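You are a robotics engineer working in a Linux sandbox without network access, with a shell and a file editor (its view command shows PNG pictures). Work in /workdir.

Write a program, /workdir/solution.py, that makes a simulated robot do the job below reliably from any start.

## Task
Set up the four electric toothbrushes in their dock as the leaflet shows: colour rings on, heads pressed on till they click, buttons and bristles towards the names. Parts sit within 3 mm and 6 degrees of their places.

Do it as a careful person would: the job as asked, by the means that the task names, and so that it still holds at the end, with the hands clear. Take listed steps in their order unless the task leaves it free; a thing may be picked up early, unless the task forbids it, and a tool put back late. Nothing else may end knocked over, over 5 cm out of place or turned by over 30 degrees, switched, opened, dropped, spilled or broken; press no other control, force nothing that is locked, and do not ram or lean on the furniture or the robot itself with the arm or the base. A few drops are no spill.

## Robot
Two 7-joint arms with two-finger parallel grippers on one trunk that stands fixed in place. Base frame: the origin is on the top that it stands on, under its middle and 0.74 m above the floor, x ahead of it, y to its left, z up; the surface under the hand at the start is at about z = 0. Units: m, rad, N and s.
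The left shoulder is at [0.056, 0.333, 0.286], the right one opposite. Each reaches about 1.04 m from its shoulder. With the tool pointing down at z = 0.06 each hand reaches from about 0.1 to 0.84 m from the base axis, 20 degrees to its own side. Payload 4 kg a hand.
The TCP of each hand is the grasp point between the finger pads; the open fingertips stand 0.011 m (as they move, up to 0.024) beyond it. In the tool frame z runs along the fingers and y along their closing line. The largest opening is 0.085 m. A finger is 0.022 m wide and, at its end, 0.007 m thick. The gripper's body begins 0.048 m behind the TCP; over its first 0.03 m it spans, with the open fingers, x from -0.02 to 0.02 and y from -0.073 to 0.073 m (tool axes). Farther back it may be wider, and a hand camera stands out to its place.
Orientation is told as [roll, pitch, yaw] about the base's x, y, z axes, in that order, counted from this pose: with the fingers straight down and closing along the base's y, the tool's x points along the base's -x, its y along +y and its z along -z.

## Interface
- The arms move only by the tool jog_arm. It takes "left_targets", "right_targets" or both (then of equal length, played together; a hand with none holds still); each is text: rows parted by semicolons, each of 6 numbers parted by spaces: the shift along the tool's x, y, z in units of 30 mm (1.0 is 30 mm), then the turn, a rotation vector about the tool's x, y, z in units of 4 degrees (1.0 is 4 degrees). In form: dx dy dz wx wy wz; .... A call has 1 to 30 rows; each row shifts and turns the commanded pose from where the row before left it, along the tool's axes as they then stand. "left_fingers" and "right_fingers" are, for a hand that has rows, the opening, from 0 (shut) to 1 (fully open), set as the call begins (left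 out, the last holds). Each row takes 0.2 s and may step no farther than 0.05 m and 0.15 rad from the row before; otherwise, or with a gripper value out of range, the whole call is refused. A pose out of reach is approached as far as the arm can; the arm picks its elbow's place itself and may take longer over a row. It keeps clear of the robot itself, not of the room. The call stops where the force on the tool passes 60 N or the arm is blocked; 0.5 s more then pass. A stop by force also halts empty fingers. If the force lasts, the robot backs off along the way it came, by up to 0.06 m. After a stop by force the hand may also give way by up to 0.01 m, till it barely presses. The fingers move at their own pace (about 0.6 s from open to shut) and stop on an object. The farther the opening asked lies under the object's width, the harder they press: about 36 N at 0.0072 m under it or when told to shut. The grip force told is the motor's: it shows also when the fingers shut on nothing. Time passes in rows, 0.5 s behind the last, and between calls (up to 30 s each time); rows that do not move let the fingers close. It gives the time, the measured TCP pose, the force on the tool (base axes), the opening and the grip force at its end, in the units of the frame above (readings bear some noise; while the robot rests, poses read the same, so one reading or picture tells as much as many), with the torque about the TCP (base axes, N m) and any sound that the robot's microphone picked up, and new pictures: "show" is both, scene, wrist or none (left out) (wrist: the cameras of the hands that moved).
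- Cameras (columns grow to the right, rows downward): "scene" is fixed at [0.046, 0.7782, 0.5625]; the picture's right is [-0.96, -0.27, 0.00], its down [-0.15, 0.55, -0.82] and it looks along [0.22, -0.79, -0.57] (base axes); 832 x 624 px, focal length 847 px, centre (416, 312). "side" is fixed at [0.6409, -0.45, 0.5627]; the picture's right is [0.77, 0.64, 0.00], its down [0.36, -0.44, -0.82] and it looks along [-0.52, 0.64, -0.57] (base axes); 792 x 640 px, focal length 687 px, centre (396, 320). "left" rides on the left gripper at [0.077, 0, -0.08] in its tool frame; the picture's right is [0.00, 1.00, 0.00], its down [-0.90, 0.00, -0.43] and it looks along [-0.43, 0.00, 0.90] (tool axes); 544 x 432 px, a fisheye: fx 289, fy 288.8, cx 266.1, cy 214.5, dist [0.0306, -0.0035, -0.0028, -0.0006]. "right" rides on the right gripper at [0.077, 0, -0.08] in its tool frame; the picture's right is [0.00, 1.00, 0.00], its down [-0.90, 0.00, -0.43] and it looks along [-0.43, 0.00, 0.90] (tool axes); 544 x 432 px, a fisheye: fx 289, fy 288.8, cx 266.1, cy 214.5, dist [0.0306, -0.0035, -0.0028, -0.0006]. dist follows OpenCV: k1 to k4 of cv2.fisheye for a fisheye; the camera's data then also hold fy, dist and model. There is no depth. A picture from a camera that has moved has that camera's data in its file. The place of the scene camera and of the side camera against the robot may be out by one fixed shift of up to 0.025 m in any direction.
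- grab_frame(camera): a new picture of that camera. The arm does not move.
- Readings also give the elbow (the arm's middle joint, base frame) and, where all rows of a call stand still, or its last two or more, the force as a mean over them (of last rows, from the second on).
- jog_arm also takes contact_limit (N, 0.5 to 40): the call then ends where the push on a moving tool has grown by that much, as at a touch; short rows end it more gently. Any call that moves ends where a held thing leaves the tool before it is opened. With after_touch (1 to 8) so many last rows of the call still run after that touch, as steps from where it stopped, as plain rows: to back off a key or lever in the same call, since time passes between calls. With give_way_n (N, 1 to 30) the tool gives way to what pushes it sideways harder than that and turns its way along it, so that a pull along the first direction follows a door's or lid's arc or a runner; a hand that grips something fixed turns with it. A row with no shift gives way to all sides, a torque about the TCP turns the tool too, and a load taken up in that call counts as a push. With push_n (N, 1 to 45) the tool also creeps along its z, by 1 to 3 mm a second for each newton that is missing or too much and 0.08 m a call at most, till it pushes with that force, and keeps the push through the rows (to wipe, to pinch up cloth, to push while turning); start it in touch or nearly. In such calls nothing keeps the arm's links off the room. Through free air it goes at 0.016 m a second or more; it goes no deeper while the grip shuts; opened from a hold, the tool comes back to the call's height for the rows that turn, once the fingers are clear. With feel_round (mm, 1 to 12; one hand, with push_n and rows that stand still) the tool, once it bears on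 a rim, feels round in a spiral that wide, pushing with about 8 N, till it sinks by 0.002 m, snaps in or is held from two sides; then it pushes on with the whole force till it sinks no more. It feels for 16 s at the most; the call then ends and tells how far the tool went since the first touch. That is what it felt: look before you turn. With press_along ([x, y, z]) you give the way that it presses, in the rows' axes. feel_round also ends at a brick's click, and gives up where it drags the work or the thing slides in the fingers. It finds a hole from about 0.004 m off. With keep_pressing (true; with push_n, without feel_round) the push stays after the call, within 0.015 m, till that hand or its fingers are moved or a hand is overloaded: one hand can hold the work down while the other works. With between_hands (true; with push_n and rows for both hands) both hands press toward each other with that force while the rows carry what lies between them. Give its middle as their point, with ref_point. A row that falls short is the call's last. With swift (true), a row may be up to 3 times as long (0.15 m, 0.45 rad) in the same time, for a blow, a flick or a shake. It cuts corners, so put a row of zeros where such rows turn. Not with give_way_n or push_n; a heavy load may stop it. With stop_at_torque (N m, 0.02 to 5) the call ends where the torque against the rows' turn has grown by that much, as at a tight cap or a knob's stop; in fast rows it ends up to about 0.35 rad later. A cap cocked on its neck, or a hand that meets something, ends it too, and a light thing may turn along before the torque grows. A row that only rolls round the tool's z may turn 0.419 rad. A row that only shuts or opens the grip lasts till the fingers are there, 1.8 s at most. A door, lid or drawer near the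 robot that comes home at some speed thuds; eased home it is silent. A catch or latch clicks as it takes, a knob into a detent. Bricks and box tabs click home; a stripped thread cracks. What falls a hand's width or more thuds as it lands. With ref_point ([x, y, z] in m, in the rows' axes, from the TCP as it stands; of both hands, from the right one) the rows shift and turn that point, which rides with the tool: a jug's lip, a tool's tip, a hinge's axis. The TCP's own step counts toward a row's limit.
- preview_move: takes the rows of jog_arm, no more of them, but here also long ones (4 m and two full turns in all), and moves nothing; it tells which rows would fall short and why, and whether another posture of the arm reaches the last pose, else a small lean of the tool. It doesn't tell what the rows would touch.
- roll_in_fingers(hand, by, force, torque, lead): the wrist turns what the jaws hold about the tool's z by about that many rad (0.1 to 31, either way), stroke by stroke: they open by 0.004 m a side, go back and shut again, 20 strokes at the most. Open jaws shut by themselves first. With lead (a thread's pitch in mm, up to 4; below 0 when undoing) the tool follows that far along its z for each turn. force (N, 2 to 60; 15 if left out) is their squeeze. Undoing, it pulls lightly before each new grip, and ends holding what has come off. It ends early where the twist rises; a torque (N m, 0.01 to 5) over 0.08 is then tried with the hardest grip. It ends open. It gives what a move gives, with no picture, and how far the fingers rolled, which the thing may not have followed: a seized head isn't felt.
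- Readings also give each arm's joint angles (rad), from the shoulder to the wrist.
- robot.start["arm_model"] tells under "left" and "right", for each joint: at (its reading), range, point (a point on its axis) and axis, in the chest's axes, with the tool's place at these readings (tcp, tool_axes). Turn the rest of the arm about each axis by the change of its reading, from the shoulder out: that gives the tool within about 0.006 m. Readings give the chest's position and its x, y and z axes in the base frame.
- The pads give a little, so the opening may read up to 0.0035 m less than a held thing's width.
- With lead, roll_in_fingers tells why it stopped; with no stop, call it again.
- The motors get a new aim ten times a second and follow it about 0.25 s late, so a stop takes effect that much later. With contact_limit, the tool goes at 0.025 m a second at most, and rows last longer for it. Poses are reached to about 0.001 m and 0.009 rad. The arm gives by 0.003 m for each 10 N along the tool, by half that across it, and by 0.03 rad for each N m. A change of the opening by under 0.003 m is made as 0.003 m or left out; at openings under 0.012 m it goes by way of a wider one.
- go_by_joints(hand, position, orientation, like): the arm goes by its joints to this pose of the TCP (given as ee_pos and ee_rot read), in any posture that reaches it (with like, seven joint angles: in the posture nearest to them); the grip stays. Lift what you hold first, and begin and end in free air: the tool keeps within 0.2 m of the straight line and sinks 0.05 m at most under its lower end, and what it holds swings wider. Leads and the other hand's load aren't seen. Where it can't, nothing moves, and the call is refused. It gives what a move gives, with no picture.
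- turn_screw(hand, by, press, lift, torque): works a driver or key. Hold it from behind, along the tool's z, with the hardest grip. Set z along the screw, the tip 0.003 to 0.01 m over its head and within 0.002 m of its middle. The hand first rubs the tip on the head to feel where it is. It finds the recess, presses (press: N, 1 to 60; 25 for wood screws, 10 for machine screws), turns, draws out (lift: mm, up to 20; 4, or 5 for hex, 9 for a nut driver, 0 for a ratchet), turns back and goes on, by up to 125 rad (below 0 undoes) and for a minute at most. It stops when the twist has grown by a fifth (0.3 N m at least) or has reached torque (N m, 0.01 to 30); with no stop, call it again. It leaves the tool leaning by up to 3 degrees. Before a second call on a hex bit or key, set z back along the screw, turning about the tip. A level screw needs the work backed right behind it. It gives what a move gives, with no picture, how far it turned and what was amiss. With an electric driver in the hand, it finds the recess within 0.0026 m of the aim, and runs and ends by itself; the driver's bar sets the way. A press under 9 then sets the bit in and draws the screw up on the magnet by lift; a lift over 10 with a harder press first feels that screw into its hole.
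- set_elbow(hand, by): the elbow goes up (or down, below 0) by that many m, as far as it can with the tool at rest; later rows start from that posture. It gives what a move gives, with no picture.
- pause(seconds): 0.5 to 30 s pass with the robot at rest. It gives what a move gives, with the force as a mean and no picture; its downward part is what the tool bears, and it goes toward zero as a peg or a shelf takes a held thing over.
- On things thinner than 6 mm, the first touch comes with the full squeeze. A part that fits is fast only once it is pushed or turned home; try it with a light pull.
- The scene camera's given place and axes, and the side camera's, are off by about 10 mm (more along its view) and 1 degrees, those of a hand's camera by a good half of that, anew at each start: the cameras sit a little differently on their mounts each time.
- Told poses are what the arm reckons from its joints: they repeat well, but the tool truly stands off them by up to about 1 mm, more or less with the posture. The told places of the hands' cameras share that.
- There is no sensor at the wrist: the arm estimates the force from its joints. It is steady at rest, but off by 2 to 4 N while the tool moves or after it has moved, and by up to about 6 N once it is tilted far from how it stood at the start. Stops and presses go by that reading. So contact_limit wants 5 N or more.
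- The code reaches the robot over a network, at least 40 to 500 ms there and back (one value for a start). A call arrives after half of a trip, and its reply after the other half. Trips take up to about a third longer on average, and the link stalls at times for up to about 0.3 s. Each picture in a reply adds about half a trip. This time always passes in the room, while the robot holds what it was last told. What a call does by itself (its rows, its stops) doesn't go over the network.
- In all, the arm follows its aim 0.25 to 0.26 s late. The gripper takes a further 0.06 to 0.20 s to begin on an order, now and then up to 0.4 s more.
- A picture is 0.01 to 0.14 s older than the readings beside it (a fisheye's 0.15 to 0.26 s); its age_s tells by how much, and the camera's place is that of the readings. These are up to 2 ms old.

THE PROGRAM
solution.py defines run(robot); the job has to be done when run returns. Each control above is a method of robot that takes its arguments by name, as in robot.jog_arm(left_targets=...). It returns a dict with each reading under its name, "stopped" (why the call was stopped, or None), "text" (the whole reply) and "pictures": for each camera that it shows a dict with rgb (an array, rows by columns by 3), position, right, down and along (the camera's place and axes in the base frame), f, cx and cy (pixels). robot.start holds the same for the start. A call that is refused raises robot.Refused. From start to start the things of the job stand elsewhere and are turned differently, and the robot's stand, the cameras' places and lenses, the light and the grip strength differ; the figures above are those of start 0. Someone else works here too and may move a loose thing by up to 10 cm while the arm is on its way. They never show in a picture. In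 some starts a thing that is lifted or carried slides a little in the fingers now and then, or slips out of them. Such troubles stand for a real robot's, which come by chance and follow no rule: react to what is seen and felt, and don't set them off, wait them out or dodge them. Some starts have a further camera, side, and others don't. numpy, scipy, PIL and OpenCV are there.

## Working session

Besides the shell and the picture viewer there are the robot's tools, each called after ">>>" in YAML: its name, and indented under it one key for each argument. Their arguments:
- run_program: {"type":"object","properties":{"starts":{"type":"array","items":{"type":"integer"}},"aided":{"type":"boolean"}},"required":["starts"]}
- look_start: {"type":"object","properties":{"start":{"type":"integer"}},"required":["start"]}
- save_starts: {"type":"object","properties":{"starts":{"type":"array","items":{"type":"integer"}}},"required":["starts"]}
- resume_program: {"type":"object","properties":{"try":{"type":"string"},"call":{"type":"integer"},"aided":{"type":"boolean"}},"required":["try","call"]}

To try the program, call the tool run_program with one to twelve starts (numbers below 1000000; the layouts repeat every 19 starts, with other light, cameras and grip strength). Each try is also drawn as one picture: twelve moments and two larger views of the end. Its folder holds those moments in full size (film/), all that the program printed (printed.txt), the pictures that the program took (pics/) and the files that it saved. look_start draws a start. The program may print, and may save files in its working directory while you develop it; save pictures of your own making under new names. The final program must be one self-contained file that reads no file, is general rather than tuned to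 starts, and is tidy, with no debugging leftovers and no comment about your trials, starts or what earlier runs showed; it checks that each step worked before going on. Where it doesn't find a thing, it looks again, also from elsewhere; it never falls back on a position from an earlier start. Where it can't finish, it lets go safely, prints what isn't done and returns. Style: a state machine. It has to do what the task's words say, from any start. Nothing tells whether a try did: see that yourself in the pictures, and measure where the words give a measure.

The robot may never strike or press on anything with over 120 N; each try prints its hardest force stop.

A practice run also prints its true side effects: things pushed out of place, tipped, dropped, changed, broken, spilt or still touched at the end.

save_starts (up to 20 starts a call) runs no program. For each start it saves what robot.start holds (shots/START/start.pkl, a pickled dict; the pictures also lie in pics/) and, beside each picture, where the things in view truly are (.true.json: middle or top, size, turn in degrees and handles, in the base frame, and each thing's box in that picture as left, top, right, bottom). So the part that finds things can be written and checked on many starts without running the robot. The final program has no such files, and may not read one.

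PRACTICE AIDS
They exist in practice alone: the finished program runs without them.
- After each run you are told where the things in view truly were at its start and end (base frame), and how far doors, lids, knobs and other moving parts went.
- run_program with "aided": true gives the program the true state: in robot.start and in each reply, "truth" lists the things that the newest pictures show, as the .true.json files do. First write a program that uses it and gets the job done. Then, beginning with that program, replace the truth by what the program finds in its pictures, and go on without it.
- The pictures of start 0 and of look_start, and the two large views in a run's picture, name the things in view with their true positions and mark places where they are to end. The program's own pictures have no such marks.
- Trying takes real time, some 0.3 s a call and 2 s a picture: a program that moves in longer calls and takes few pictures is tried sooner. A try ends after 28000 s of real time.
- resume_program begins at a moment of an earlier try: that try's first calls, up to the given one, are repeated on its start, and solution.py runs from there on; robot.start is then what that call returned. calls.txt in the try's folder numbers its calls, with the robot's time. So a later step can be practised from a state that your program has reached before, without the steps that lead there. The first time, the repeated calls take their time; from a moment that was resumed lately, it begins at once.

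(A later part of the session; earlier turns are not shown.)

```bash
cd /workdir; cat src/h_scene.py
```

```text
# ---------------------------------------------------------------- the scene

LEANS = 0.17 * circle(12)
MOST_TRIES = 20


def camera_mast():
    mast = Space()
    mast.add_capsule((0, 0, 0.09), (-0.17, 0, 0.8), 0.018)
    mast.add_capsule((0, 0, 0.01), (0, 0, 0.02), 0.045)
    mast.add_box((-0.0175, 0, 0.075), np.eye(3), (0.0925, 0.03, 0.025))
    return mast


class Scene:
    """What is known of the table and the things on it."""

    def __init__(self, hands):
        self.hands = hands
        self.parts = [kind(slot) for kind in (Handle, Ring, Head) for slot in range(4)]
        self.held, self.ignored = None, []
        self.setbacks = 0
        self.dock = self.holder = self.table = None
        self.screens = camera_mast()
        self.room = Space()
        self.room.add_box((0.6, 0, 0), np.eye(3), (0.45, 1, 0.27))
        self.room.add_box((0.9, 0, 0), np.eye(3), (0.33, 1, 0.55))

    # ---- solid things

    def slabs(self, lowered=0.004):
        """The dock and the holder, a little lower than they are, so that the fingertips may come down to them."""
        space = Space()
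        if self.dock:
            space.add_box(*self.dock, (*DOCK_HALF, DOCK_TOP - lowered))
            space.add_box(*self.holder, (*HOLDER_HALF, HOLDER_TOP - lowered))
            for socket in SOCKETS:
                for half in ((0.018, 0.007), (0.007, 0.018), (0.014, 0.014)):
                    space.add_box(*compose(self.dock, (socket, np.eye(3))), (*half, RIM_TOP - DOCK_TOP))
            for peg in compose(self.holder, (PEGS, np.eye(3)))[0]:
                space.add_capsule(peg, peg + 0.014 * UP, 0.003)
        return space

    def others(self, *but):
        """The parts that stand about, but for the given ones."""
        return self.cover(self.held, *self.ignored, *but)

    def cover(self, *but):
        """The parts, held or not, that may hide the given ones."""
        return Space(*(part.solid(part.pose) for part in self.parts if not part.lost and part not in but))

    def without(self, handles):
        """The scene as it would be with those handles gone."""
        scene = copy.copy(self)
        scene.ignored = [part for handle in handles for part in (handle, *self.riders(handle))]
        return scene

    def obstacles(self, hand, *but, resting=True):
        """All that the hand has to keep clear of, with the other arm at rest or as it stands.

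        A lost part that has not been searched for may have fallen into its seat. The hands do not go behind the mast.
        """
        space = Space(self.screens, self.room, self.slabs(), self.others(*but))
        space.add_box((-0.6, 0, 0), np.eye(3), (0.45, 0.15, 1.5))
        for part in self.parts:
            if part.lost and not part.missed and self.dock and (not part.seat or self.seated(self.parts[part.slot])):
                seat = compose(self.dock, (SOCKETS[part.slot] + (part.seat + max(part.perches)) * UP, np.eye(3)))
                space = Space(space, part.solid(seat))
        other, = (each for each in self.hands if each is not hand)
        for start, end, radius in other.chain.links(other.rest if resting and not other.resting else other.joints):
            space.add_capsule(start, end, radius + 0.02 * (start[2] > 0.1))
        return space

    def columns(self):
        space = Space(self.screens)
        for hand in self.hands:
            space.add_capsule(*hand.chain.links(hand.rest)[0])
        return space

    # ---- taking in pictures

    def take(self, hand):
        """The hand's newest picture, with a note of what stood in its way."""
        view = hand.view
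        view.arms = Space()
        for each in self.hands:
            for link in each.chain.links(each.joints)[:4 if each is hand else 6]:
                view.arms.add_capsule(*link)
        view.screen(Space(view.arms, self.screens))
        return view

    def chart(self, views):
        """Finds the furniture, and how the cameras sit on the hands; tells whether all was found."""
        for hand in self.hands:
            sight_fingers([view for view in views if view.hand is hand])
        dock = find_dock(views, None, calibrating=True)
        leaflet, holder = find_leaflet(views, None), dock and find_holder(views, None, dock)
        if not (dock and leaflet and holder):
            return False
        self.dock, self.holder = dock, holder
        slope = np.array([0, LEAFLET_DEPTH, LEAFLET_TOP])
        tilt = turn((math.atan2(LEAFLET_TOP, LEAFLET_DEPTH), 0, 0))
        self.screens = camera_mast()
        self.screens.add_box(*compose(leaflet, (slope / 2 - 0.004 * tilt[:, 2], tilt)),
                             (LEAFLET_HALF, length(slope) / 2, 0.004))
        self.screens.add_box(*compose(leaflet, (-0.1 * FRONT, np.eye(3))), (LEAFLET_HALF, 0.1, 0.004))
        for view in views:
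            view.screen(Space(view.arms, self.screens))
        self._chart_room(views, leaflet)
        return True

    def _chart_room(self, views, leaflet):
        """Notes the table, the wall behind it, and whatever else covers much of it, which is taken to be tall."""
        share, count = top_view(views, "table", 0.0)
        bare = largest_patch((share * count > 0.8) & (share > 0.3))
        way, far = find_wall(bare, leaflet)
        across, behind, _ = np.moveaxis((CELLS - leaflet[0]) @ leaflet[1], -1, 0)
        tall = ~bare & (CELLS @ way > far - 0.35) & (Space(self.columns(), self.slabs()).distance(CELLS) > 0.06)
        tall &= (np.abs(across) > LEAFLET_HALF + 0.12) | (behind > 0.3)
        tall = cv2.morphologyEx(tall.astype(np.uint8), cv2.MORPH_OPEN, disc(0.035)) > 0
        gap = ndimage.distance_transform_edt(~tall) * CELL - 0.025
        reach = np.min([length(CELLS - hand.chain.foot) for hand in self.hands], 0)
        self.table = hull_of(bare) & (CELLS @ way < far - 0.02) & ~tall & (reach < 0.8)
        self.room = Space()
        self.room.fields = [lambda points: far - 0.01 - points @ way,
                            lambda points: np.maximum(gap[cell_of(points)], points[:, 2] - 0.55)]

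    def ground(self, points):
        """The height of the table, the holder, the dock or a socket's rim under each point."""
        height = np.zeros(points.shape[:-1])
        blocks = [(self.holder, HOLDER_HALF, 0.018, HOLDER_TOP), (self.dock, DOCK_HALF, 0.027, DOCK_TOP)]
        blocks += [(compose(self.dock, (socket, np.eye(3))), (0.0186, 0.0186), 0.0186, RIM_TOP) for socket in SOCKETS]
        for (position, axes), half, corner, top in blocks:
            beyond = np.abs((points - position) @ axes[:, :2]) - half + corner
            height[length(np.maximum(beyond, 0)) < corner] = top
        return height

    def laid(self, part, middles, yaws):
        """The poses in which the part lies on its two highest supports, with its middle over each point."""
        ways = about_z(yaws)[..., 0]
        steps = np.append(np.linspace(-1, -0.1, 6) * part.balance, np.linspace(0.1, 1, 6) * (part.span - part.balance))
        bulk = np.array(part.bulk)
        radii = np.interp(steps + part.balance, bulk[:, :2].ravel(), np.repeat(bulk[:, 2], 2))
        lift = self.ground(middles[:, None] + steps[:, None] * ways[:, None]) + radii
        behind, ahead = grid(np.arange(6), np.arange(6, 12)).T
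        slope = (lift[:, ahead] - lift[:, behind]) / (steps[ahead] - steps[behind])
        height = lift[:, behind] - slope * steps[behind]
        best = np.arange(len(ways)), (height - 1e-3 * np.abs(slope)).argmax(1)
        axes = frame_along(unit(ways + np.outer(slope[best].clip(-0.5, 0.5), UP)))
        return np.column_stack([middles[:, :2], height[best]]) - part.balance * axes[..., 2], axes

    def spots(self, views):
        """The places on the table, the dock and the holder where something may be."""
        share, count = top_view(views, "table", 0.0)
        odd = cv2.dilate(((share < 0.55) & (count > 0)).astype(np.uint8), disc(0.005)) > 0
        spots = CELLS[odd & self.table]
        spots = spots[np.minimum(self.columns().distance(spots), self.columns().distance(spots + 0.04 * UP)) > 0.005]
        return spots + np.outer(self.ground(spots), UP)

    def locate(self, part, views, spots):
        """Looks for a lost part in the seats made for it, on the table, on the dock and on the holder.

        Tells how sure the find is, from 0 to 1.
        """
        last, fallen = part.pose, part.pose is not None or part.tries > 1
        seen = [view.past(self.cover(part, self.parts[part.slot])) for view in views]
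        found = [(0, None)]
        for odds, poses in self._seats(part, fallen):
            found += [(odds * sureness, pose) for sureness, pose in self._candidates(part, seen, *poses, alone=False)]
        for odds, seen, poses in self._haunts(part, views, spots, fallen):
            if max(sureness for sureness, _ in found) > (0.6 if fallen else 0.45):
                break
            found += [(odds * sureness, pose) for sureness, pose in self._candidates(part, seen, *poses)]
        sureness, pose = max(found, key=lambda candidate: candidate[0])
        if sureness > 0.12:
            part.settle(pose)
            part.views, part.missed = views[-3:], False
        else:
            part.pose, part.lost = last, True
        return sureness

    def _seats(self, part, fallen):
        """The odds and the poses of the part on a peg, in a socket or on its handle, where it may also lean."""
        handle = self.parts[part.slot]
        if isinstance(part, Head):
            yield 1.0, every(compose(self.holder, (PEGS, np.eye(3)))[0], self.holder[1] @ about_z([0, math.pi]))
        if fallen and (part is handle or not handle.lost):
            places, axes = compose(self.dock, (SOCKETS, np.eye(3))) if part is handle else compose(
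                handle.pose, (on_axis(*part.perches) + part.seat * UP, np.eye(3)))
            stances = axes @ about_z(part.rolls)
            yield 1.0, every(places, stances)
            yield 0.75 if part is handle else 1.0, every(places, np.concatenate(turn(LEANS)[:, None] @ stances))

    def _haunts(self, part, views, spots, fallen):
        """Where else the part may be: the odds, the pictures as they count there, and the poses."""
        dots = Space()
        for dot in compose(self.dock, (DOTS, np.eye(3)))[0]:
            dots.add_capsule(dot, dot + 0.001 * UP, 0.005)
        on_table, on_slab, lying = part.odds
        for odds, level, cover in ((on_table, spots[:, 2] == 0, self.slabs(0.001)), (on_slab, spots[:, 2] > 0, dots)):
            seen = [view.past(Space(self.cover(part), cover)) for view in views]
            yield odds, seen, every(spots[level], about_z(part.rolls))
        if fallen:
            seen = [view.past(Space(self.cover(part), dots, self.slabs(0.008))) for view in views]
            positions, axes = self.laid(part, *every(spots, np.radians(np.arange(0, 180, 10))))
            colours, table = part.lying_probes
            ends = positions[:, None] + table[[0, 2], :3] @ inverse(axes)
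            like = sum(likeness(view.tints(ends), colours[0]) * view.sees(ends) for view in seen).max(1)
            yield lying, seen, (positions[like > 0.4], axes[like > 0.4])

    def _candidates(self, part, views, positions, axes, alone=True):
        """The likeliest of the poses, refined, each with how sure it is (0 to 1)."""
        def score(positions, axes):
            total, shown = part.resemblance(views, positions, axes, upright, alone=alone)
            return total / (shown + 0.15 * len(views) + 0.1)

        if not len(positions):
            return []
        upright, middles = axes[0, 2, 2] > 0.9, positions + part.balance * axes[..., 2]
        trust = 0.6 ** sum(length(middles - place) < 0.03 for place in part.doubted) * np.ones(len(middles))
        scores = trust * np.concatenate([score(positions[i:i + 5000], axes[i:i + 5000])
                                         for i in range(0, len(positions), 5000)])
        nearby = grid(*[np.arange(-2, 3) * CELL / 4] * 2, [0.0]) * alone
        found = []
        while len(found) < 6 and scores.max() > max([0.08] + [1.2 * sureness for sureness, _ in found]):
            best = scores.argmax()
            finer = score(positions[best] + nearby, axes[best])
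            part.settle((positions[best] + nearby[finer > 0.95 * finer.max()].mean(0), axes[best]))
            fit = self.fit(part, views, 0.006)
            found.append((trust[best] * finer.max() * fit.support * part.likelihood(views, fit.pose), fit.pose))
            scores[length((middles - middles[best])[:, :2]) < 0.025] = 0
        return found

    def fit(self, part, views, doubt):
        """The part's pose where it rests, as the pictures' edges tell it."""
        reach = np.clip(250 * doubt / min(length(view.place - part.middle) for view in views), 2, 10)
        cover = Space(self.cover(part), self.columns())
        if not part.upright:
            return self._fit_lying(part, views, doubt, reach, cover)
        if isinstance(part, Head) and part.pose[0][2] > SHOULDER:
            return self._fit_perched(part, views, reach, cover)
        lean = 0.003 if part.plumb else 0.05
        spread = doubt, doubt, 0.0005, lean, lean, part.roll_doubt
        fits = []
        for shift in (0 * UP, *(doubt * circle(6))):
            pose = part.pose[0] + shift, part.pose[1]
            fits.append(Fit(part.outline, pose, views, spread, reach, cover, pivot=part.middle + shift))
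            if fits[0].support > 0.55:
                break
        return max(fits, key=lambda fit: fit.strength * (1.15 if fit is fits[0] else 1))

    def _fit_perched(self, head, views, reach, cover):
        """Tries a head that is on its shaft leaning every way."""
        position = np.append(self.goal(head)[0][:2], head.pose[0][2])
        leans = turn(np.concatenate([[0 * UP], 0.07 * circle(6), 0.15 * circle(12)]))
        spread = 0.0007, 0.0007, 0.002, 0.03, 0.03, head.roll_doubt
        return max((Fit(head.outline, (position, axes), views, spread, min(reach, 4), cover)
                    for axes in (head.pose[1], *leans @ about_z(yaw_of(head.pose[1])))), key=head.merit)

    def _fit_lying(self, part, views, doubt, reach, cover):
        """Tries a lying part slid along and rolled, and either way round unless it is well known.

        Pictures from several sides may also tell that it leans on something other than the dock or the holder.
        """
        def attempt(pose, rise):
            spread = doubt, rise, doubt, rise / part.balance, 0.03 + 0.4 * doubt / part.balance, part.roll_doubt
            return Fit(part.outline, pose, views, spread, reach, cover, frame_along(pose[1][:, 2]),
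                       pose[0] + part.balance * pose[1][:, 2])

        way = part.pose[1][:, 2]
        slides, flips = grid(np.array([0, -0.08, 0.08]) * part.span, [0, math.pi] if doubt > 0.003 else [0]).T
        positions, frames = self.laid(part, part.middle + np.outer(slides, way), math.atan2(way[1], way[0]) + flips)
        rises = 0.001 + 0.15 * np.abs(positions[:, 2] + part.balance * frames[:, 2, 2] - part.radius)
< truncated lines 276-379 >
...ether a handle that is taken to stand plumb in its socket is seen to lean in it."""
        def fit(lean):
            spread = (0.001,) * 3 + (0.003 + length(lean) / 4,) * 2 + (1e-4,)
            return Fit(handle_outline, (handle.pose[0], turn(lean) @ handle.pose[1]), [view], spread, 5, cover)

        cover = Space(self.cover(*self.parts[handle.slot::4]), self.columns())
        plumb = fit(0 * UP)
        if plumb.support > 0.45 or plumb.shown < 60:
            return False
        best = max(map(fit, LEANS), key=lambda each: each.strength)
        return best.support > 0.45 and best.strength > 1.5 * plumb.strength and best.pose[1][2, 2] < 0.995

    # ---- goals

    def whim(self, shape):
        """Random costs that grow with the setbacks since the last progress, so that no failed plan is kept to."""
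        return min(self.setbacks, 3) * RANDOM.uniform(size=shape)

    def goal(self, part):
        """Where the part belongs: rings and heads go by their handle as it stands."""
        socket = compose(self.dock, (SOCKETS[part.slot], np.eye(3)))
        if not part.seat:
            return socket
        handle = self.parts[part.slot].pose or socket
        top = handle[0] + part.seat * handle[1][:, 2]
        return np.append(top[:2], socket[0][2] + part.seat), socket[1]

    def seated(self, part):
        if part.lost or not part.plumb:
            return False
        miss = part.pose[0] - self.goal(part)[0]
        return length(miss[:2]) < 0.009 and abs(miss[2]) < part.snug

    def captive(self, part):
        """Whether the part cannot leave its handle: the head has clicked, or the ring is home and its handle seated."""
        handle, _, head = self.parts[part.slot::4]
        return part is not handle and (head.home or part.home and self.seated(part) and self.seated(handle))

    def riders(self, part):
        """The parts that sit on a handle, wherever it is."""
        shaft = part.capsules(part.pose)[-1][:2]
        tops = [top for top in self.parts[part.slot + 4::4] if not (part.seat or top.lost)]
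        return [top for top in tops if self.captive(top) or from_segment(top.pose[0], *shaft) < 0.009]

    def twist(self, part):
        return abs(wrap(yaw_of(part.pose[1]) - yaw_of(self.dock[1]))) if part.twists.any() else 0.0

    def done(self, part):
        if not self.seated(part):
            return False
        if isinstance(part, Handle):
            square = not part.worth_a_look and part.yaw_doubt < 1 and self.twist(part) < math.radians(3)
            return square or self.seated(self.parts[4 + part.slot]) and not part.moved_laden
        return isinstance(part, Ring) or part.home

    def undone(self):
        return [part for part in self.parts if not self.done(part)]

    def due(self):
        """The parts whose turn it is: all handles first, then all rings, then all heads.

        A part that has been tried too often is left out, and so is what would go on top of it.
        """
        undone = self.undone()
        left = [top for part in undone if part.tries >= MOST_TRIES for top in self.parts[self.parts.index(part)::4]]
        open_ = [part for part in undone if part not in left]
        return [part for part in open_ if type(part) is type(open_[0])]

    def blocked(self, part):
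        """Whether another part is in the way down to the part's goal."""
        others = self.others(*self.parts[part.slot::4])
        column = self.goal(part)[0] + on_axis(*np.arange(0.005, 0.2, 0.005))
        return bool(others.capsules) and others.distance(column).min() < part.radius

    def strays(self):
        """The parts that are on the dock but not in their seats."""
        loose = [part for part in self.parts if not (part.lost or self.seated(part) or self.captive(part))]
        return [part for part in loose if part.pose[0][2] < SHOULDER / 2
                and self.ground(np.array(part.capsules(part.pose)[0][:2])).max() >= DOCK_TOP]

    def free_spot(self):
        """A clear place on the table, handy for both arms."""
        spots = CELLS[self.table][::5]
        clear = Space(self.columns(), self.room, self.slabs(), self.others()).distance(spots + 0.05 * UP)
        cost = length(spots - WORKPLACE) - 5 * np.minimum(clear, 0.12) + 0.03 * self.whim(len(spots))
        return spots[cost.argmin()], np.eye(3)

    def blind(self, tools, target, *but):
        """Whether the camera of a hand at each of the tool poses fails to see the target."""
        eyes, axes = compose(tools, (CAMERA_PLACE, CAMERA_AXES))
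        across, down, ahead = np.moveaxis(apply(inverse(axes), target - eyes), -1, 0)
        hidden = Space(self.columns(), self.others(*but)).hides(target, eyes.reshape(-1, 3)).reshape(down.shape)
        return hidden | (np.abs(down + 0.1 * ahead) > 0.7 * ahead) | (np.abs(across) > ahead)


# ---------------------------------------------------------------- planning

class Station:
    """Tool poses at which a hand is to work: for each its cost, its way up, and the posture at the top of that.

    The way up is plumb, or else along one of the slants.
    """

    def __init__(self, hand, poses, wanted, foot, space, spheres, slants=()):
        self.cost, self.lift = np.full(wanted.shape, np.inf), np.zeros(wanted.shape + (3,))
        self.top = np.zeros(wanted.shape + (7,))
        rises = {max(CRUISE - foot, LEAST_RISE): 0}
        rises.setdefault(LEAST_RISE, 2)
        for rise, extra in rises.items():
            for way in (UP, *slants):
                open_ = np.argwhere(wanted & (self.cost > extra + 3))
                cost, top = hand.chain.stations(*(each[tuple(open_.T)] for each in poses), rise * way, space, spheres)
                cost += extra + 0.5 * (way is not UP)
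                better = cost < self.cost[tuple(open_.T)]
                index = tuple(open_[better].T)
                self.cost[index], self.top[index], self.lift[index] = cost[better], top[better], rise * way


class Reach:
    """The ways for a hand to come down on a part; a grip is the tool's pose in the part's frame."""

    leeway = 0.0

    def __init__(self, scene, hand, part, opening, grips, costs):
        self.hand, self.part, self.opening, self.grips = hand, part, opening, grips
        self.origin, self.lying = part.pose, not part.upright
        self.tools, self.spheres = compose(part.pose, grips), hand_spheres(opening, self.leeway)
        overhung = part.middle[2] < 0.02 and camera_mast().distance(part.middle + 0.06 * UP) < 0.05
        self.station = Station(hand, self.tools, np.isfinite(costs), part.pose[0][2], scene.obstacles(hand, part),
                               self.spheres, WAYS_UP[1:] if overhung else ())
        self.costs = costs + self.station.cost + 2 * scene.blind(raised(self.tools, 0.05), part.middle, part)
        self.costs += hand.resting + scene.whim(costs.shape)

    def adopt(self, costs):
        """Decides on the cheapest of the grips."""
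        best = np.unravel_index(costs.argmin(), costs.shape)
        self.cost, self.grip = costs[best], (self.grips[0][best], self.grips[1][best])
        self.top, self.lift = self.station.top[best], self.station.lift[best]
        return best

    def pick(self, height=0.0):
        """The tool's pose at the part as it is now seen, or that high on the way up from there.

        How a lying part is rolled makes no difference, nor which way round a ring stands on its edge.
        """
        position, axes = self.part.pose
        if isinstance(self.part, Ring) and axes[:, 2] @ self.origin[1][:, 2] < 0:
            position, axes = position + RING_HEIGHT * axes[:, 2], axes @ about_y(math.pi)
        axes = axes @ about_z(-self.lying * yaw_of(self.origin[1].T @ axes))
        return compose((position + height * self.lift / self.lift[2], axes), self.grip)


class Transfer(Reach):
    """The best way for a hand to take a part and bring it to its goal, turned by one of the allowed twists.

    A lying head is only stood up on the table, from where it can be taken squarely. A part that is taken out of its
    seat has to go back at least twice as square as it was.
    """

    def __init__(self, scene, hand, part, anyhow=False):
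        opening = part.opening if part.upright else max(part.opening, 0.032)
        super().__init__(scene, hand, part, opening, *part.grips(anyhow))
        self.aside, self.flat = self.lying and isinstance(part, Head), False
        self.goal = scene.free_spot() if self.aside else scene.goal(part)
        worse = scene.seated(part) and np.abs(wrap(YAWS)) > scene.twist(part) / 2
        self.twists = np.zeros(len(YAWS)) if self.lying or part.yaw_doubt > 1 else np.where(worse, np.inf, part.twists)
        self.roll = self.lying * math.atan2(part.pose[1][2, 1], part.pose[1][2, 0])
        costs = self.costs
        if anyhow:
            self.set_aside(scene)
        else:
            handle, steps = scene.parts[part.slot], np.arange(len(YAWS))
            costs = costs[:, None] + self.twists[steps - steps[:, None]][..., None]
            tools = compose(self.end(0.0), self.grips)
            wanted = np.isfinite(costs).any(0) & (self.aside or not scene.blocked(part))
            place = Station(hand, tools, wanted, self.goal[0][2], scene.obstacles(hand, part, handle), self.spheres)
            costs = (costs + place.cost + 2 * scene.blind(raised(tools, 0.03), self.goal[0], part, handle)).min(1)
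        self.adopt(costs)

    def set_aside(self, scene):
        """Makes the goal a free spot, where the part is to stand or lie as it did where it was taken."""
        self.aside, self.flat = True, self.lying
        self.goal, self.twists = scene.free_spot(), RANDOM.uniform(size=len(YAWS))

    def end(self, twist):
        """The part's pose at the goal."""
        pose = self.goal[0], self.goal[1] @ about_z(twist - self.roll)
        if not self.flat:
            return pose
        axes = self.origin[1]
        foot = -self.part.balance * axes[:, 2] * (1, 1, 0) - self.part.lowest((np.zeros(3), axes)) * UP
        return compose(pose, (foot, axes))


class Removal(Transfer):
    """The best way for a hand to take a part anyhow and set it aside."""

    def __init__(self, scene, hand, part):
        super().__init__(scene, hand, part, anyhow=True)


class Sweeping(Reach):
    """The best way for a hand to push a low part into the open, with its shut fingers just over the ground.

    The hand goes by touch, so it may pass closer to things.
    """

    leeway = 0.0025

    def __init__(self, scene, hand, part):
        space = scene.obstacles(hand, part)
        starts, strokes, worth = self._strokes(scene, part, space)
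        index = RANDOM.choice(np.append(np.flatnonzero(np.isfinite(worth)), 0), 15000)
        yaw, lean, spin = RANDOM.uniform(size=(3, len(index))) * [[2 * math.pi], [1.15], [2 * math.pi]]
        axes, strokes = tool_axes(yaw, lean) @ about_z(spin), strokes[index]
        positions = starts[index] + np.outer(np.abs(axes[:, 2, :2]) @ (0.011, 0.007), UP) - FINGERTIP * axes[..., 2]
        askew = np.abs(apply(inverse(axes), unit(strokes))[:, :2]).min(1)
        costs = worth[index] + 2.0 * lean + 2.0 * askew
        for share, solid in ((0, part.solid(part.pose)), (0, space), (1, space), (0.66, space), (0.33, space)):
            open_ = np.isfinite(costs)
            room = solid.hand_room((positions + share * strokes)[open_], axes[open_], hand_spheres(0, self.leeway))
            costs[open_] += np.where(room > 0, 0, np.inf)
        costs[np.isfinite(costs).cumsum() > 600] = np.inf
        super().__init__(scene, hand, part, 0.0, compose(undo(part.pose), (positions, axes)), costs)
        self.stroke = strokes[self.adopt(self.costs)]

    @staticmethod
    def _strokes(scene, part, space):
        """Where the fingertips may start, how they go from there, and the cost of where that leaves the part."""
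        heading, far = grid(YAWS, (0.025, 0.05, 0.08)).T
        along = scene.dock[1][:, 0] if part.upright else part.pose[1][:, 2]
        ways = about_z(heading + math.atan2(along[1], along[0]))[..., 0]
        behind = np.arange(0.015, 0.14, 0.003)
        clear = part.solid(part.pose).distance(part.middle - behind[:, None, None] * ways) > 0.018
        starts = part.middle - behind[clear.argmax(0), None] * ways
        starts[:, 2] = scene.ground(starts) + 0.004
        body, shifts = part.spheres(part.pose), np.linspace(0, far, 9)[..., None] * ways
        gaps = Space(space, scene.columns()).distance(body[:, :3] + shifts[..., None, :]) - body[:, 3] + 0.004
        ends = part.middle + shifts[-1]
        free = (gaps > np.minimum(gaps[0], 0) - 0.003).all((0, 2)) & scene.table[cell_of(ends)]
        free &= gaps[-1].min(1) > np.minimum(gaps[0].min(1), 0.03) - 0.002
        free &= (starts[:, 2] < part.middle[2] + 0.002) & (part.span < 0.02 or not part.upright)
        cost = 2 * np.exp(-gaps[-1].min(1) / 0.03) + 8 * np.exp(-gaps[-1] / 0.04).mean(1) + 5 * length(ends - WORKPLACE)
        cost += 0 if part.upright else np.abs(np.sin(2 * heading))
        return starts, (far + 0.008)[:, None] * ways, np.where(free, cost, np.inf)


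class Vantage:
    """The best posture for a hand's camera to see a point from; merit rates the eye's places from 0 to 1."""

    def __init__(self, scene, hand, target, merit, cover):
        self.hand = hand
        yaw, away, height, pitch = grid(YAWS, (0.11, 0.17, 0.23, 0.38), (0.33, 0.38, 0.46), (-0.3, 0, 0.3)).T
        axes = tool_axes(yaw, pitch)
        eyes = target * (1, 1, 0) - away[:, None] * about_z(yaw)[..., 0] + height[:, None] * UP
        cost, postures = hand.chain.stations(eyes - axes @ CAMERA_PLACE, axes, 0 * UP, scene.obstacles(hand),
                                             hand_spheres(OPEN))
        askew = length(unit(target - eyes) - axes @ CAMERA_AXES[:, 2])
        cost += 8 * height + 4 * (away > 0.3) + 2 * (eyes[:, 0] < 0.05) + 6 * askew ** 2 - 7 * merit(eyes)
        cost += 8 * Space(cover, scene.columns()).hides(target, eyes)
        cost += 0.1 * np.abs(postures - hand.joints).sum(1) + hand.resting + 0.5 * scene.whim(cost.shape)
        self.cost, self.posture = cost.min(), postures[cost.argmin()]


class Tamping:
    """The best way for a hand to push on the top of a head with its shut fingers."""

    def __init__(self, scene, hand, head):
        self.hand, self.part = hand, head
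        yaw, pitch = grid(YAWS, STEEP_PITCHES[:5] / 1.5).T
        axes = tool_axes(yaw, pitch)
        grips = HEAD_LENGTH * UP - FINGERTIP * axes[..., 2], axes
        station = Station(hand, compose(scene.goal(head), grips), np.full(len(yaw), True), CRUISE,
                          scene.obstacles(hand, head), hand_spheres(0))
        cost = station.cost + 8 * np.abs(pitch) + hand.resting + scene.whim(pitch.shape)
        best = cost.argmin()
        self.cost, self.top, self.grip = cost[best], station.top[best], (grips[0][best], axes[best])
```

```bash
cd /workdir; cat src/a_head.py src/g_parts.py
```

```text
"""Sets up four electric toothbrushes in their dock: handles, then colour rings, then heads.

Lengths are in metres, angles in radians, poses are (position, axes) in the base frame.
A part's z runs up its axis from its foot; its front (button, bristles, names) faces its -y.
"""
import copy
import math
from enum import Enum

import cv2
import numpy as np
from scipy import ndimage
from scipy.spatial.transform import Rotation

# ---------------------------------------------------------------- the product, as on the leaflet

BRUSHES = (("black", "red"), ("white", "purple"), ("pink", "yellow"), ("green", "blue"))

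DOCK_HALF = (0.1275, 0.045)
DOCK_TOP, RIM_TOP = 0.020, 0.034
SOCKETS = np.array([[(k - 1.5) * 0.06, 0.008, DOCK_TOP] for k in range(4)])
DOTS = SOCKETS + [-0.014, -0.036, 0.0]
HOLDER_HALF = (0.085, 0.025)
HOLDER_TOP = 0.012
PEGS = np.array([[(k - 1.5) * 0.04, 0.0, HOLDER_TOP] for k in range(4)])
LEAFLET_HALF, LEAFLET_DEPTH, LEAFLET_TOP = 0.21, 0.155, 0.265

SHOULDER, NECK_TOP, SHAFT_TOP = 0.140, 0.148, 0.170
PANEL_FOOT, PANEL_TOP, PANEL_ANGLE = 0.029, 0.101, 0.663
BUTTON, BUTTON_RADIUS = np.array([0.0, -0.0145, 0.088]), 0.0049
RING_HEIGHT, RING_OUTER, RING_INNER = 0.008, 0.0084, 0.0063
HEAD_LENGTH, DISC_AT, DISC_RADIUS = 0.077, 0.070, 0.007
HANDLE_PROFILE = ((0.0, 0.0135), (0.110, 0.0135), (0.126, 0.0125), (SHOULDER, 0.009))
TUFT_PROFILE = ((-0.003, DISC_RADIUS), (0.0036, DISC_RADIUS), (0.0044, 0.006), (0.011, 0.006))
HEAD_PROFILE = ((0.0, 0.007), (0.011, 0.007), (0.048, 0.0035), (0.063, 0.0035))

# ---------------------------------------------------------------- geometry

UP = np.array([0.0, 0.0, 1.0])
FRONT = np.array([0.0, -1.0, 0.0])
WORKPLACE = np.array([0.3, 0.0, 0.0])
TOOL_DOWN = np.diag([-1.0, 1.0, -1.0])
RANDOM = np.random.default_rng(0)


def turn(vector):
    """Rotation matrices for rotation vectors."""
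    vector = np.asarray(vector, float)
    return Rotation.from_rotvec(vector.reshape(-1, 3)).as_matrix().reshape(vector.shape[:-1] + (3, 3))


def turn_of(matrix):
    """Rotation vectors for rotation matrices."""
    return Rotation.from_matrix(matrix.reshape(-1, 3, 3)).as_rotvec().reshape(matrix.shape[:-1])


def about_y(angle):
    return turn(np.multiply.outer(angle, [0.0, 1.0, 0.0]))


def about_z(angle):
    return turn(np.multiply.outer(angle, UP))


def tool_axes(yaw, pitch):
    """The tool pointing down, its fingers swung ahead by pitch, then turned by yaw."""
    return about_z(yaw) @ about_y(-np.asarray(pitch)) @ TOOL_DOWN


def apply(matrix, vector):
    return (matrix @ np.asarray(vector)[..., None])[..., 0]


def inverse(matrix):
    return np.swapaxes(matrix, -1, -2)


def compose(pose, local):
    """A pose that is given in another pose's frame."""
    return pose[0] + apply(pose[1], local[0]), pose[1] @ local[1]


def undo(pose):
    return -apply(inverse(pose[1]), pose[0]), inverse(pose[1])


def raised(pose, height):
    return pose[0] + height * UP, pose[1]


def length(vector):
    return np.linalg.norm(vector, axis=-1)


def unit(vector):
    return vector / (length(vector)[..., None] + 1e-12)


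def wrap(angle):
    return (angle + math.pi) % (2 * math.pi) - math.pi


def yaw_of(axes):
    return math.atan2(axes[1, 0] - axes[0, 1], axes[0, 0] + axes[1, 1])


def frame_along(way):
    """Axes whose z points that way, and whose x is level."""
    level = unit(np.cross(UP, way) + [1e-7, 0, 0])
    return np.stack([level, np.cross(way, level), way], -1)


def grid(*ranges):
    """Every combination of the values, one per row."""
    return np.stack(np.meshgrid(*ranges, indexing="ij"), -1).reshape(-1, len(ranges))


def every(firsts, seconds):
    """Every pair of one of the firsts and one of the seconds, as two arrays."""
    first, second = grid(np.arange(len(firsts)), np.arange(len(seconds))).T
    return np.asarray(firsts)[first], np.asarray(seconds)[second]


def circle(count):
    angle = np.arange(count) * 2 * math.pi / count
    return np.stack([np.cos(angle), np.sin(angle), np.zeros(count)], -1)


class Trouble(Exception):
    """A step that did not work out."""


class Refusal(Trouble):
    """A move that the robot would not make."""



# ---------------------------------------------------------------- the parts

YAWS = np.radians(np.arange(0, 360, 15))
STEEP_PITCHES = np.radians([0, -15, 15, -30, 30, -45, 45, -60, 60])
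FLAT_PITCHES = np.radians([-45, 45, -55, 55, -65, 65, -75, 75, -90, 90])
CROSS_PITCHES = np.concatenate([STEEP_PITCHES + math.pi / 2, STEEP_PITCHES - math.pi / 2])


def probe_table(*groups):
    """Probes as colours and rows of point, offset across the line of sight, and weight (below 0: not that colour)."""
    rows = [(colour, [*point, aside, weight]) for colour, points, offsets, weight in groups
            for point in points for aside in offsets]
    return np.array([colour for colour, _ in rows]), np.array([row for _, row in rows])


def on_axis(*heights):
    return np.outer(heights, UP)


class Part:
    """One of the things to be put in place; pose is where it was last seen.

    A ring is home once it has been seen in its seat, a head once it has clicked.

    Each kind of part tells:
      bulk                  capsules along its axis (from, to, radius)
      span, balance         its length, and the height of its centre of mass
      hold, lying_holds     the heights at which it is taken when it stands and when it lies
      width, opening, bite  its width there, how far the fingers open for it, and how deep their pads bite
      play                  how far it may swing in the fingers, about each of its axes
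      seat                  the height of its seat over the socket's floor
      entry, snug           how far above the seat it can still be stuck, and how far above it is surely in
      perches               the heights above the seat at which it may come to rest
      twists                the cost of each of the YAWS as a twist in the seat
      rolls                 the turns about its axis that look different
      odds                  the odds that it stands on the table, stands on the dock or the holder, and lies
      outline, probes       its edges, and its colours as it stands and as it lies
    """

    rolls = perches = (0.0,)
    yaw_doubt, roll_doubt, worth_a_look = 0.0, 1e-4, False

    def __init__(self, slot):
        self.slot = slot
        self.pose = None
        self.lost, self.missed, self.home = True, False, False
        self.tries = 0
        self.doubted = []

    def settle(self, pose):
        """Notes the part at a new place."""
        self.pose, self.lost = pose, False
        self.views = []

    def doubt(self):
        """Notes that the part was not borne out where it seemed to be."""
        self.doubted.append(self.middle)
        self.lost = True

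    def gripped(self):
        """Notes that the fingers have shut on the part."""
        self.home = False

    def released(self, pose):
        self.pose = pose

    def looseness(self, narrowing):
        """How far the part may have slid down (the likeliest first) and how far it may have swung about each axis,
        in fingers that have closed by that much since they took it."""
        return (0.0, 0.0025, 0.005, 0.008), self.play

    @property
    def radius(self):
        return self.bulk[0][2]

    @property
    def middle(self):
        return self.pose[0] + self.balance * self.pose[1][:, 2]

    @property
    def upright(self):
        return self.pose[1][2, 2] > 0.9

    @property
    def plumb(self):
        return self.pose[1][2, 2] > math.cos(math.radians(4))

    def capsules(self, pose):
        return [(pose[0] + low * pose[1][:, 2], pose[0] + high * pose[1][:, 2], radius)
                for low, high, radius in self.bulk]

    def lowest(self, pose):
        return min(min(start[2], end[2]) - radius for start, end, radius in self.capsules(pose))

    def solid(self, pose):
        space = Space()
        for capsule in self.capsules(pose):
            space.add_capsule(*capsule)
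        return space

    def spheres(self, pose):
        return np.array([[*centre, radius + 0.004] for start, end, radius in self.capsules(pose)
                         for centre in np.linspace(start, end, 2 + int(length(end - start) / 0.015))])

    def resemblance(self, views, positions, axes, upright, cover=None, alone=True):
        """How much the pictures look as if the part were at each pose, and how much of it they show, summed.

        With alone, the same shade of its colour beside the pose counts against it.
        """
        colours, table = self.probes if upright else self.lying_probes
        points = positions[:, None] + table[:, :3] @ inverse(axes)
        inside, outside = np.maximum(table[:, 4], 0), np.maximum(-table[:, 4], 0) * alone
        total, shown = np.zeros((2, len(positions)))
        for view in views:
            probes = points + table[:, 3:4] * unit(np.cross(points - view.place, axes[..., None, :, 2]))
            seen, tints, like = view.sees(probes), view.tints(probes), np.zeros(probes.shape[:2])
            seen &= (colours == "white") | ~view.bleached(probes)
            if cover:
                seen &= ~cover.hides(view.place, probes.reshape(-1, 3)).reshape(seen.shape)
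            score = 1.0
            for colour in set(colours):
                mine = colours == colour
                like[:, mine] = likeness(tints[:, mine], colour)
                score = score * ((like * seen) @ (inside * mine)) / (seen @ (inside * mine) + 1e-6)
            spill = (like * seen) @ outside / np.maximum(seen @ outside, 1)
            if not upright:
                shade = (like * seen * tints[..., 2]) @ inside / ((like * seen) @ inside + 1e-6)
                same = like * ramp(0.2 - np.abs(tints[..., 2] - shade[:, None]), 0.2)
                same = np.where(view.shows(view.project(probes), 1), same * (0.5 + 0.5 * seen), 1)
                spill = 1.6 * same @ outside / max(outside.sum(), 1)
            share = seen @ inside / inside.sum()
            total += share * score * np.maximum(1 - spill, 0)
            shown += share
        return total, shown

    def likelihood(self, views, pose):
        """How much of a find is left, from 0 to 1, after a look for details that the probes leave out."""
        return 1.0

    def merit(self, fit):
        """How well the edges and the colours bear out a fit of the part."""
        views = [edges.view for edges in fit.edges]
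        colours = [self.resemblance(views, fit.pose[0][None], fit.pose[1], upright)[0] for upright in (True, False)]
        return fit.strength * math.sqrt(fit.support) * (1 + np.sum(colours) / len(views))

    def grips(self, anyhow):
        """The tool's poses in the part's frame, in rows by yaw, and the cost of each.

        With anyhow, they need not be fit for bringing a lying part upright.
        """
        up = self.pose[1][2]
        if self.upright:
            choices = YAWS, STEEP_PITCHES, [self.hold]
        elif anyhow:
            holds = self.balance + max(0.8 * self.balance - 0.004, 0) * np.array([0, -0.5, 0.5, -1, 1])
            choices = YAWS + math.atan2(up[1], up[0]), CROSS_PITCHES, holds
        else:
            choices = YAWS + math.atan2(up[1], up[0]), FLAT_PITCHES, self.lying_holds
        yaw, pitch, hold = grid(*choices).T.reshape(3, len(YAWS), -1)
        axes = tool_axes(yaw, pitch)
        ahead, aside, down = np.moveaxis(up @ axes, -1, 0)
        spare = (self.hold if self.upright else self.radius) - 0.002
        share = np.minimum(spare / (0.011 * np.abs(ahead) + self.bite * np.abs(down) + 1e-9), 1)
        pad = np.stack([-0.011 * (1 - share) * np.sign(ahead.round(1)), 0 * share, 0.0235 - self.bite * share], -1)
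        position = hold[..., None] * UP - apply(axes, pad)
        body = hand_spheres(self.opening)
        body = body[body[:, 2] < -0.05]
        centres = position[..., None, :] + body[:, :3] @ inverse(axes)
        clear = self.solid((np.zeros(3), np.eye(3))).distance(centres) > body[:, 3]
        usable = (np.abs(aside) < 0.2) & (down < -0.45) & clear.all(-1)
        slant = np.arccos(np.clip(-down, -1, 1)) if anyhow else np.abs(pitch)
        return (position, axes), np.where(usable, 2.0 * slant + (hold != hold[0, 0]), np.inf)


class Handle(Part):
    bulk = ((0.0135, 0.115, 0.0135), (0.115, 0.138, 0.0105), (0.138, 0.167, 0.004))
    span, balance, odds = SHAFT_TOP, 0.069, (1, 0.5, 1)
    hold, width, bite, opening = 0.111, 0.0256, 0.0065, 0.042
    lying_holds, play = (0.111, 0.058, 0.015), (0.008, 0.035, 0)
    seat, entry, snug = 0.0, RIM_TOP - DOCK_TOP, 0.010
    twists = np.where(YAWS == 0, 0, 6 + np.abs(wrap(YAWS)))
    outline = staticmethod(handle_outline)

    def __init__(self, slot):
        super().__init__(slot)
        colour = BRUSHES[slot][0]
        self.name = colour + " handle"
        self.telltale = PANEL_STEPS[colour]
        self.moved_laden = False
        self.probes = probe_table((colour, on_axis(0.118, 0.130, 0.105, 0.022, 0.010), [0], 1),
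                                  (colour, on_axis(0.045, 0.080), [-0.009, 0.009], 0.5),
                                  (colour, on_axis(0.020, 0.060, 0.110), [-0.021, 0.021], -1))
        self.lying_probes = probe_table((colour, on_axis(0.022, 0.116, 0.012, 0.126), [-0.004, 0.004], 1),
                                        (colour, on_axis(0.045, 0.069, 0.093), [-0.009, 0.009], 0.5),
                                        (colour, on_axis(0.020, 0.053, 0.085, 0.118), [-0.023, 0.023], -1),
                                        (colour, on_axis(-0.014, 0.152), [-0.008, 0.008], -1))

    def settle(self, pose):
        super().settle(pose)
        self.yaw_doubt = math.inf
        self.votes = np.zeros(len(YAWS))
        self.looks = 0

    def released(self, pose):
        """Its front is to be checked again where it now stands."""
        self.pose, self.looks = pose, 0
        self.yaw_doubt += 0.08
        self.votes *= min(1, 4 / max(self.votes.max(), 1))

    def looseness(self, narrowing):
        """The fingers close further as the handle's taper slides down between them."""
        if narrowing < 0.0002:
            return (0.0,), self.play
        likeliest = np.interp(narrowing, (0.0007, 0.0012, 0.003), (0.0, 0.018, 0.025))
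        return sorted(np.arange(0, 0.032, 0.003), key=lambda sag: abs(sag - likeliest)), (0.04, 0.04, 0)

    @property
    def worth_a_look(self):
        """A handle that has taken more than one try is looked at from more than one place."""
        return self.upright and self.yaw_doubt > math.radians(2 if self.tries < 2 else 1.25) and self.looks < 5

    def read_front(self, view, position, cover):
        """Takes in what a picture, which shows the handle at that position, tells of the way that it faces."""
        self.votes += self._votes(view, position, cover)
        best, distance = self.votes.argmax(), length(view.place - position - BUTTON[2] * self.pose[1][:, 2])
        if self.votes[best] < 3:
            self.yaw_doubt = math.inf
        if self.votes[best] < 3 or distance > 0.43:
            return
        if self.votes[best] > self.votes[[-1, 0, 1]].max() + 1 or math.isinf(self.yaw_doubt):
            self._spin(YAWS[best])
            self.votes, self.yaw_doubt = np.roll(self.votes, -best), 0.15
        axes = self.pose[1]
        fit = Fit(lambda eye: np.concatenate([handle_outline(eye), panel_outline(eye)]), (position, axes), [view],
                  (0.001, 0.001, 0.001, 0.003, 0.003, 0.15), 1 / distance, cover, axes)
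        panel = Fit(panel_outline, fit.pose, [view], (1e-5,) * 6, 1.5, cover)
        if panel.count >= 8 and panel.support > 0.55:
            spin, doubt = fit.change[5], math.hypot(fit.doubt[5], 0.01)
            share = self.yaw_doubt ** 2 / (self.yaw_doubt ** 2 + doubt ** 2)
            self._spin(share * spin)
            self.yaw_doubt = max(doubt * math.sqrt(share), abs(spin) * min(share, 1 - share), 0.015)

    def _spin(self, angle):
        self.pose = self.pose[0], self.pose[1] @ about_z(angle)

    def _votes(self, view, position, cover):
        """For each turn of the handle, how much the picture speaks for a panel there."""
        spokes = apply(self.pose[1] @ about_z(np.radians(np.arange(0, 360, 5))), FRONT)
        levels = np.outer([PANEL_TOP - 0.005, PANEL_TOP + 0.005], self.pose[1][:, 2])
        points = position + 0.0135 * spokes[:, None] + levels
        sight = view.place - points[:, 0]
        head_on = (unit(sight) * spokes).sum(1)
        hidden = cover.hides(view.place, points.reshape(-1, 3)).reshape(points.shape[:2]) | ~view.sees(points)
        plain = ~hidden.any(1) & (head_on > max(0.45 * head_on.max(), 0.14))
        weight = plain * np.clip(0.5 * head_on / length(sight), 0, 1) ** 2
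        contrast = (view.tints(points[:, 0]) - view.tints(points[:, 1])) @ self.telltale
        return ndimage.convolve1d(weight * np.clip(4 * (contrast - 1), -1, 1), np.ones(15), mode="wrap")[::3]


class Ring(Part):
    bulk = ((0.0039, 0.0041, RING_OUTER),)
    span, balance, odds = RING_HEIGHT, RING_HEIGHT / 2, (1, 0.9, 0.7)
    hold, width, bite, opening = 0.006, 0.0164, 0.0065, 0.030
    lying_holds, play = (RING_HEIGHT / 2,), (0.008, 0.07, 0)
    seat, entry, snug = SHOULDER, SHAFT_TOP - SHOULDER, 0.004
    twists = np.zeros(len(YAWS))
    outline = staticmethod(ring_outline)

    def __init__(self, slot):
        super().__init__(slot)
        colour = BRUSHES[slot][1]
        self.name = colour + " ring"
        self.probes = probe_table((colour, 0.0072 * circle(8) + 0.006 * UP, [0], 1),
                                  (colour, 0.018 * circle(8) + 0.004 * UP, [0], -1))
        self.lying_probes = probe_table((colour, 0.0072 * circle(8) + 0.004 * UP, [0], 1),
                                        (colour, on_axis(0.004), [-0.016, 0.016], -1),
                                        (colour, on_axis(-0.010, 0.018), [-0.004, 0.004], -1))


class Head(Part):
    bulk = ((0.007, 0.060, 0.007), (0.068, 0.070, 0.0085))
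    span, balance, odds = HEAD_LENGTH, HEAD_LENGTH / 2, (0.6, 0.4, 1)
    hold, width, bite, opening = DISC_AT, 0.0132, 0.0085, 0.026
    lying_holds, play = (0.018, 0.036), (0.05, 0.04, 0.15)
    seat, entry, snug = NECK_TOP, SHAFT_TOP - NECK_TOP, 0.017
    twists = np.where(YAWS == 0, 0, np.inf)
    rolls, perches = YAWS[::2], (0.0, 0.005, 0.010, 0.015)
    outline = staticmethod(head_outline)
    probes = probe_table(("bristle", on_axis(DISC_AT + 0.001) + 0.008 * FRONT, [-0.002, 0.002], 2),
                         ("white", on_axis(DISC_AT + 0.003), [-0.002, 0.002], 1),
                         ("white", on_axis(0.025, 0.050), [0], 0.5),
                         ("bristle", on_axis(DISC_AT) - 0.003 * FRONT, [-0.018, 0.018], -1))
    lying_probes = probe_table(("white", on_axis(0.020, 0.057, 0.011, 0.029, 0.038, 0.048), [0], 1),
                               ("white", on_axis(0.010, 0.029, 0.048, 0.067), [-0.013, 0.013], -1),
                               ("white", on_axis(-0.009, 0.086), [0], -1))

    def __init__(self, slot):
        super().__init__(slot)
        self.name = f"head of the {BRUSHES[slot][0]} brush"
        self.pressed = False

    def settle(self, pose):
        super().settle(pose)
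        self.roll_doubt = 0.3

    def gripped(self):
        self.pressed = self.home = False

    def released(self, pose):
        self.pose, self.roll_doubt = pose, 0.1

    def looseness(self, narrowing):
        """The fingers close further if the head has gone up between them, so that they hold its stem."""
        sags, play = super().looseness(narrowing)
        return (*sags, *np.arange(-0.01, -0.06, -0.005)) if narrowing > 0.0005 else sags, play

    def likelihood(self, views, pose):
        """Much that is white and thin looks like a lying head, but for the bristles."""
        tuft = compose(pose, (np.concatenate([0.005 * circle(12), 0.009 * circle(12)]) + DISC_AT * UP, np.eye(3)))[0]
        bristles = max((likeness(view.tints(tuft), "bristle") * view.sees(tuft)).max() for view in views)
        return 1.0 if self.upright else 0.45 + 0.55 * bristles

    def grips(self, anyhow):
        """A standing head is pinched by the edge of its disc, a lying one by its stem."""
        grips, cost = super().grips(anyhow)
        return grips, cost + np.where(self.upright & (np.abs(grips[1][..., 1] @ FRONT) > 0.1), np.inf, 0)
```

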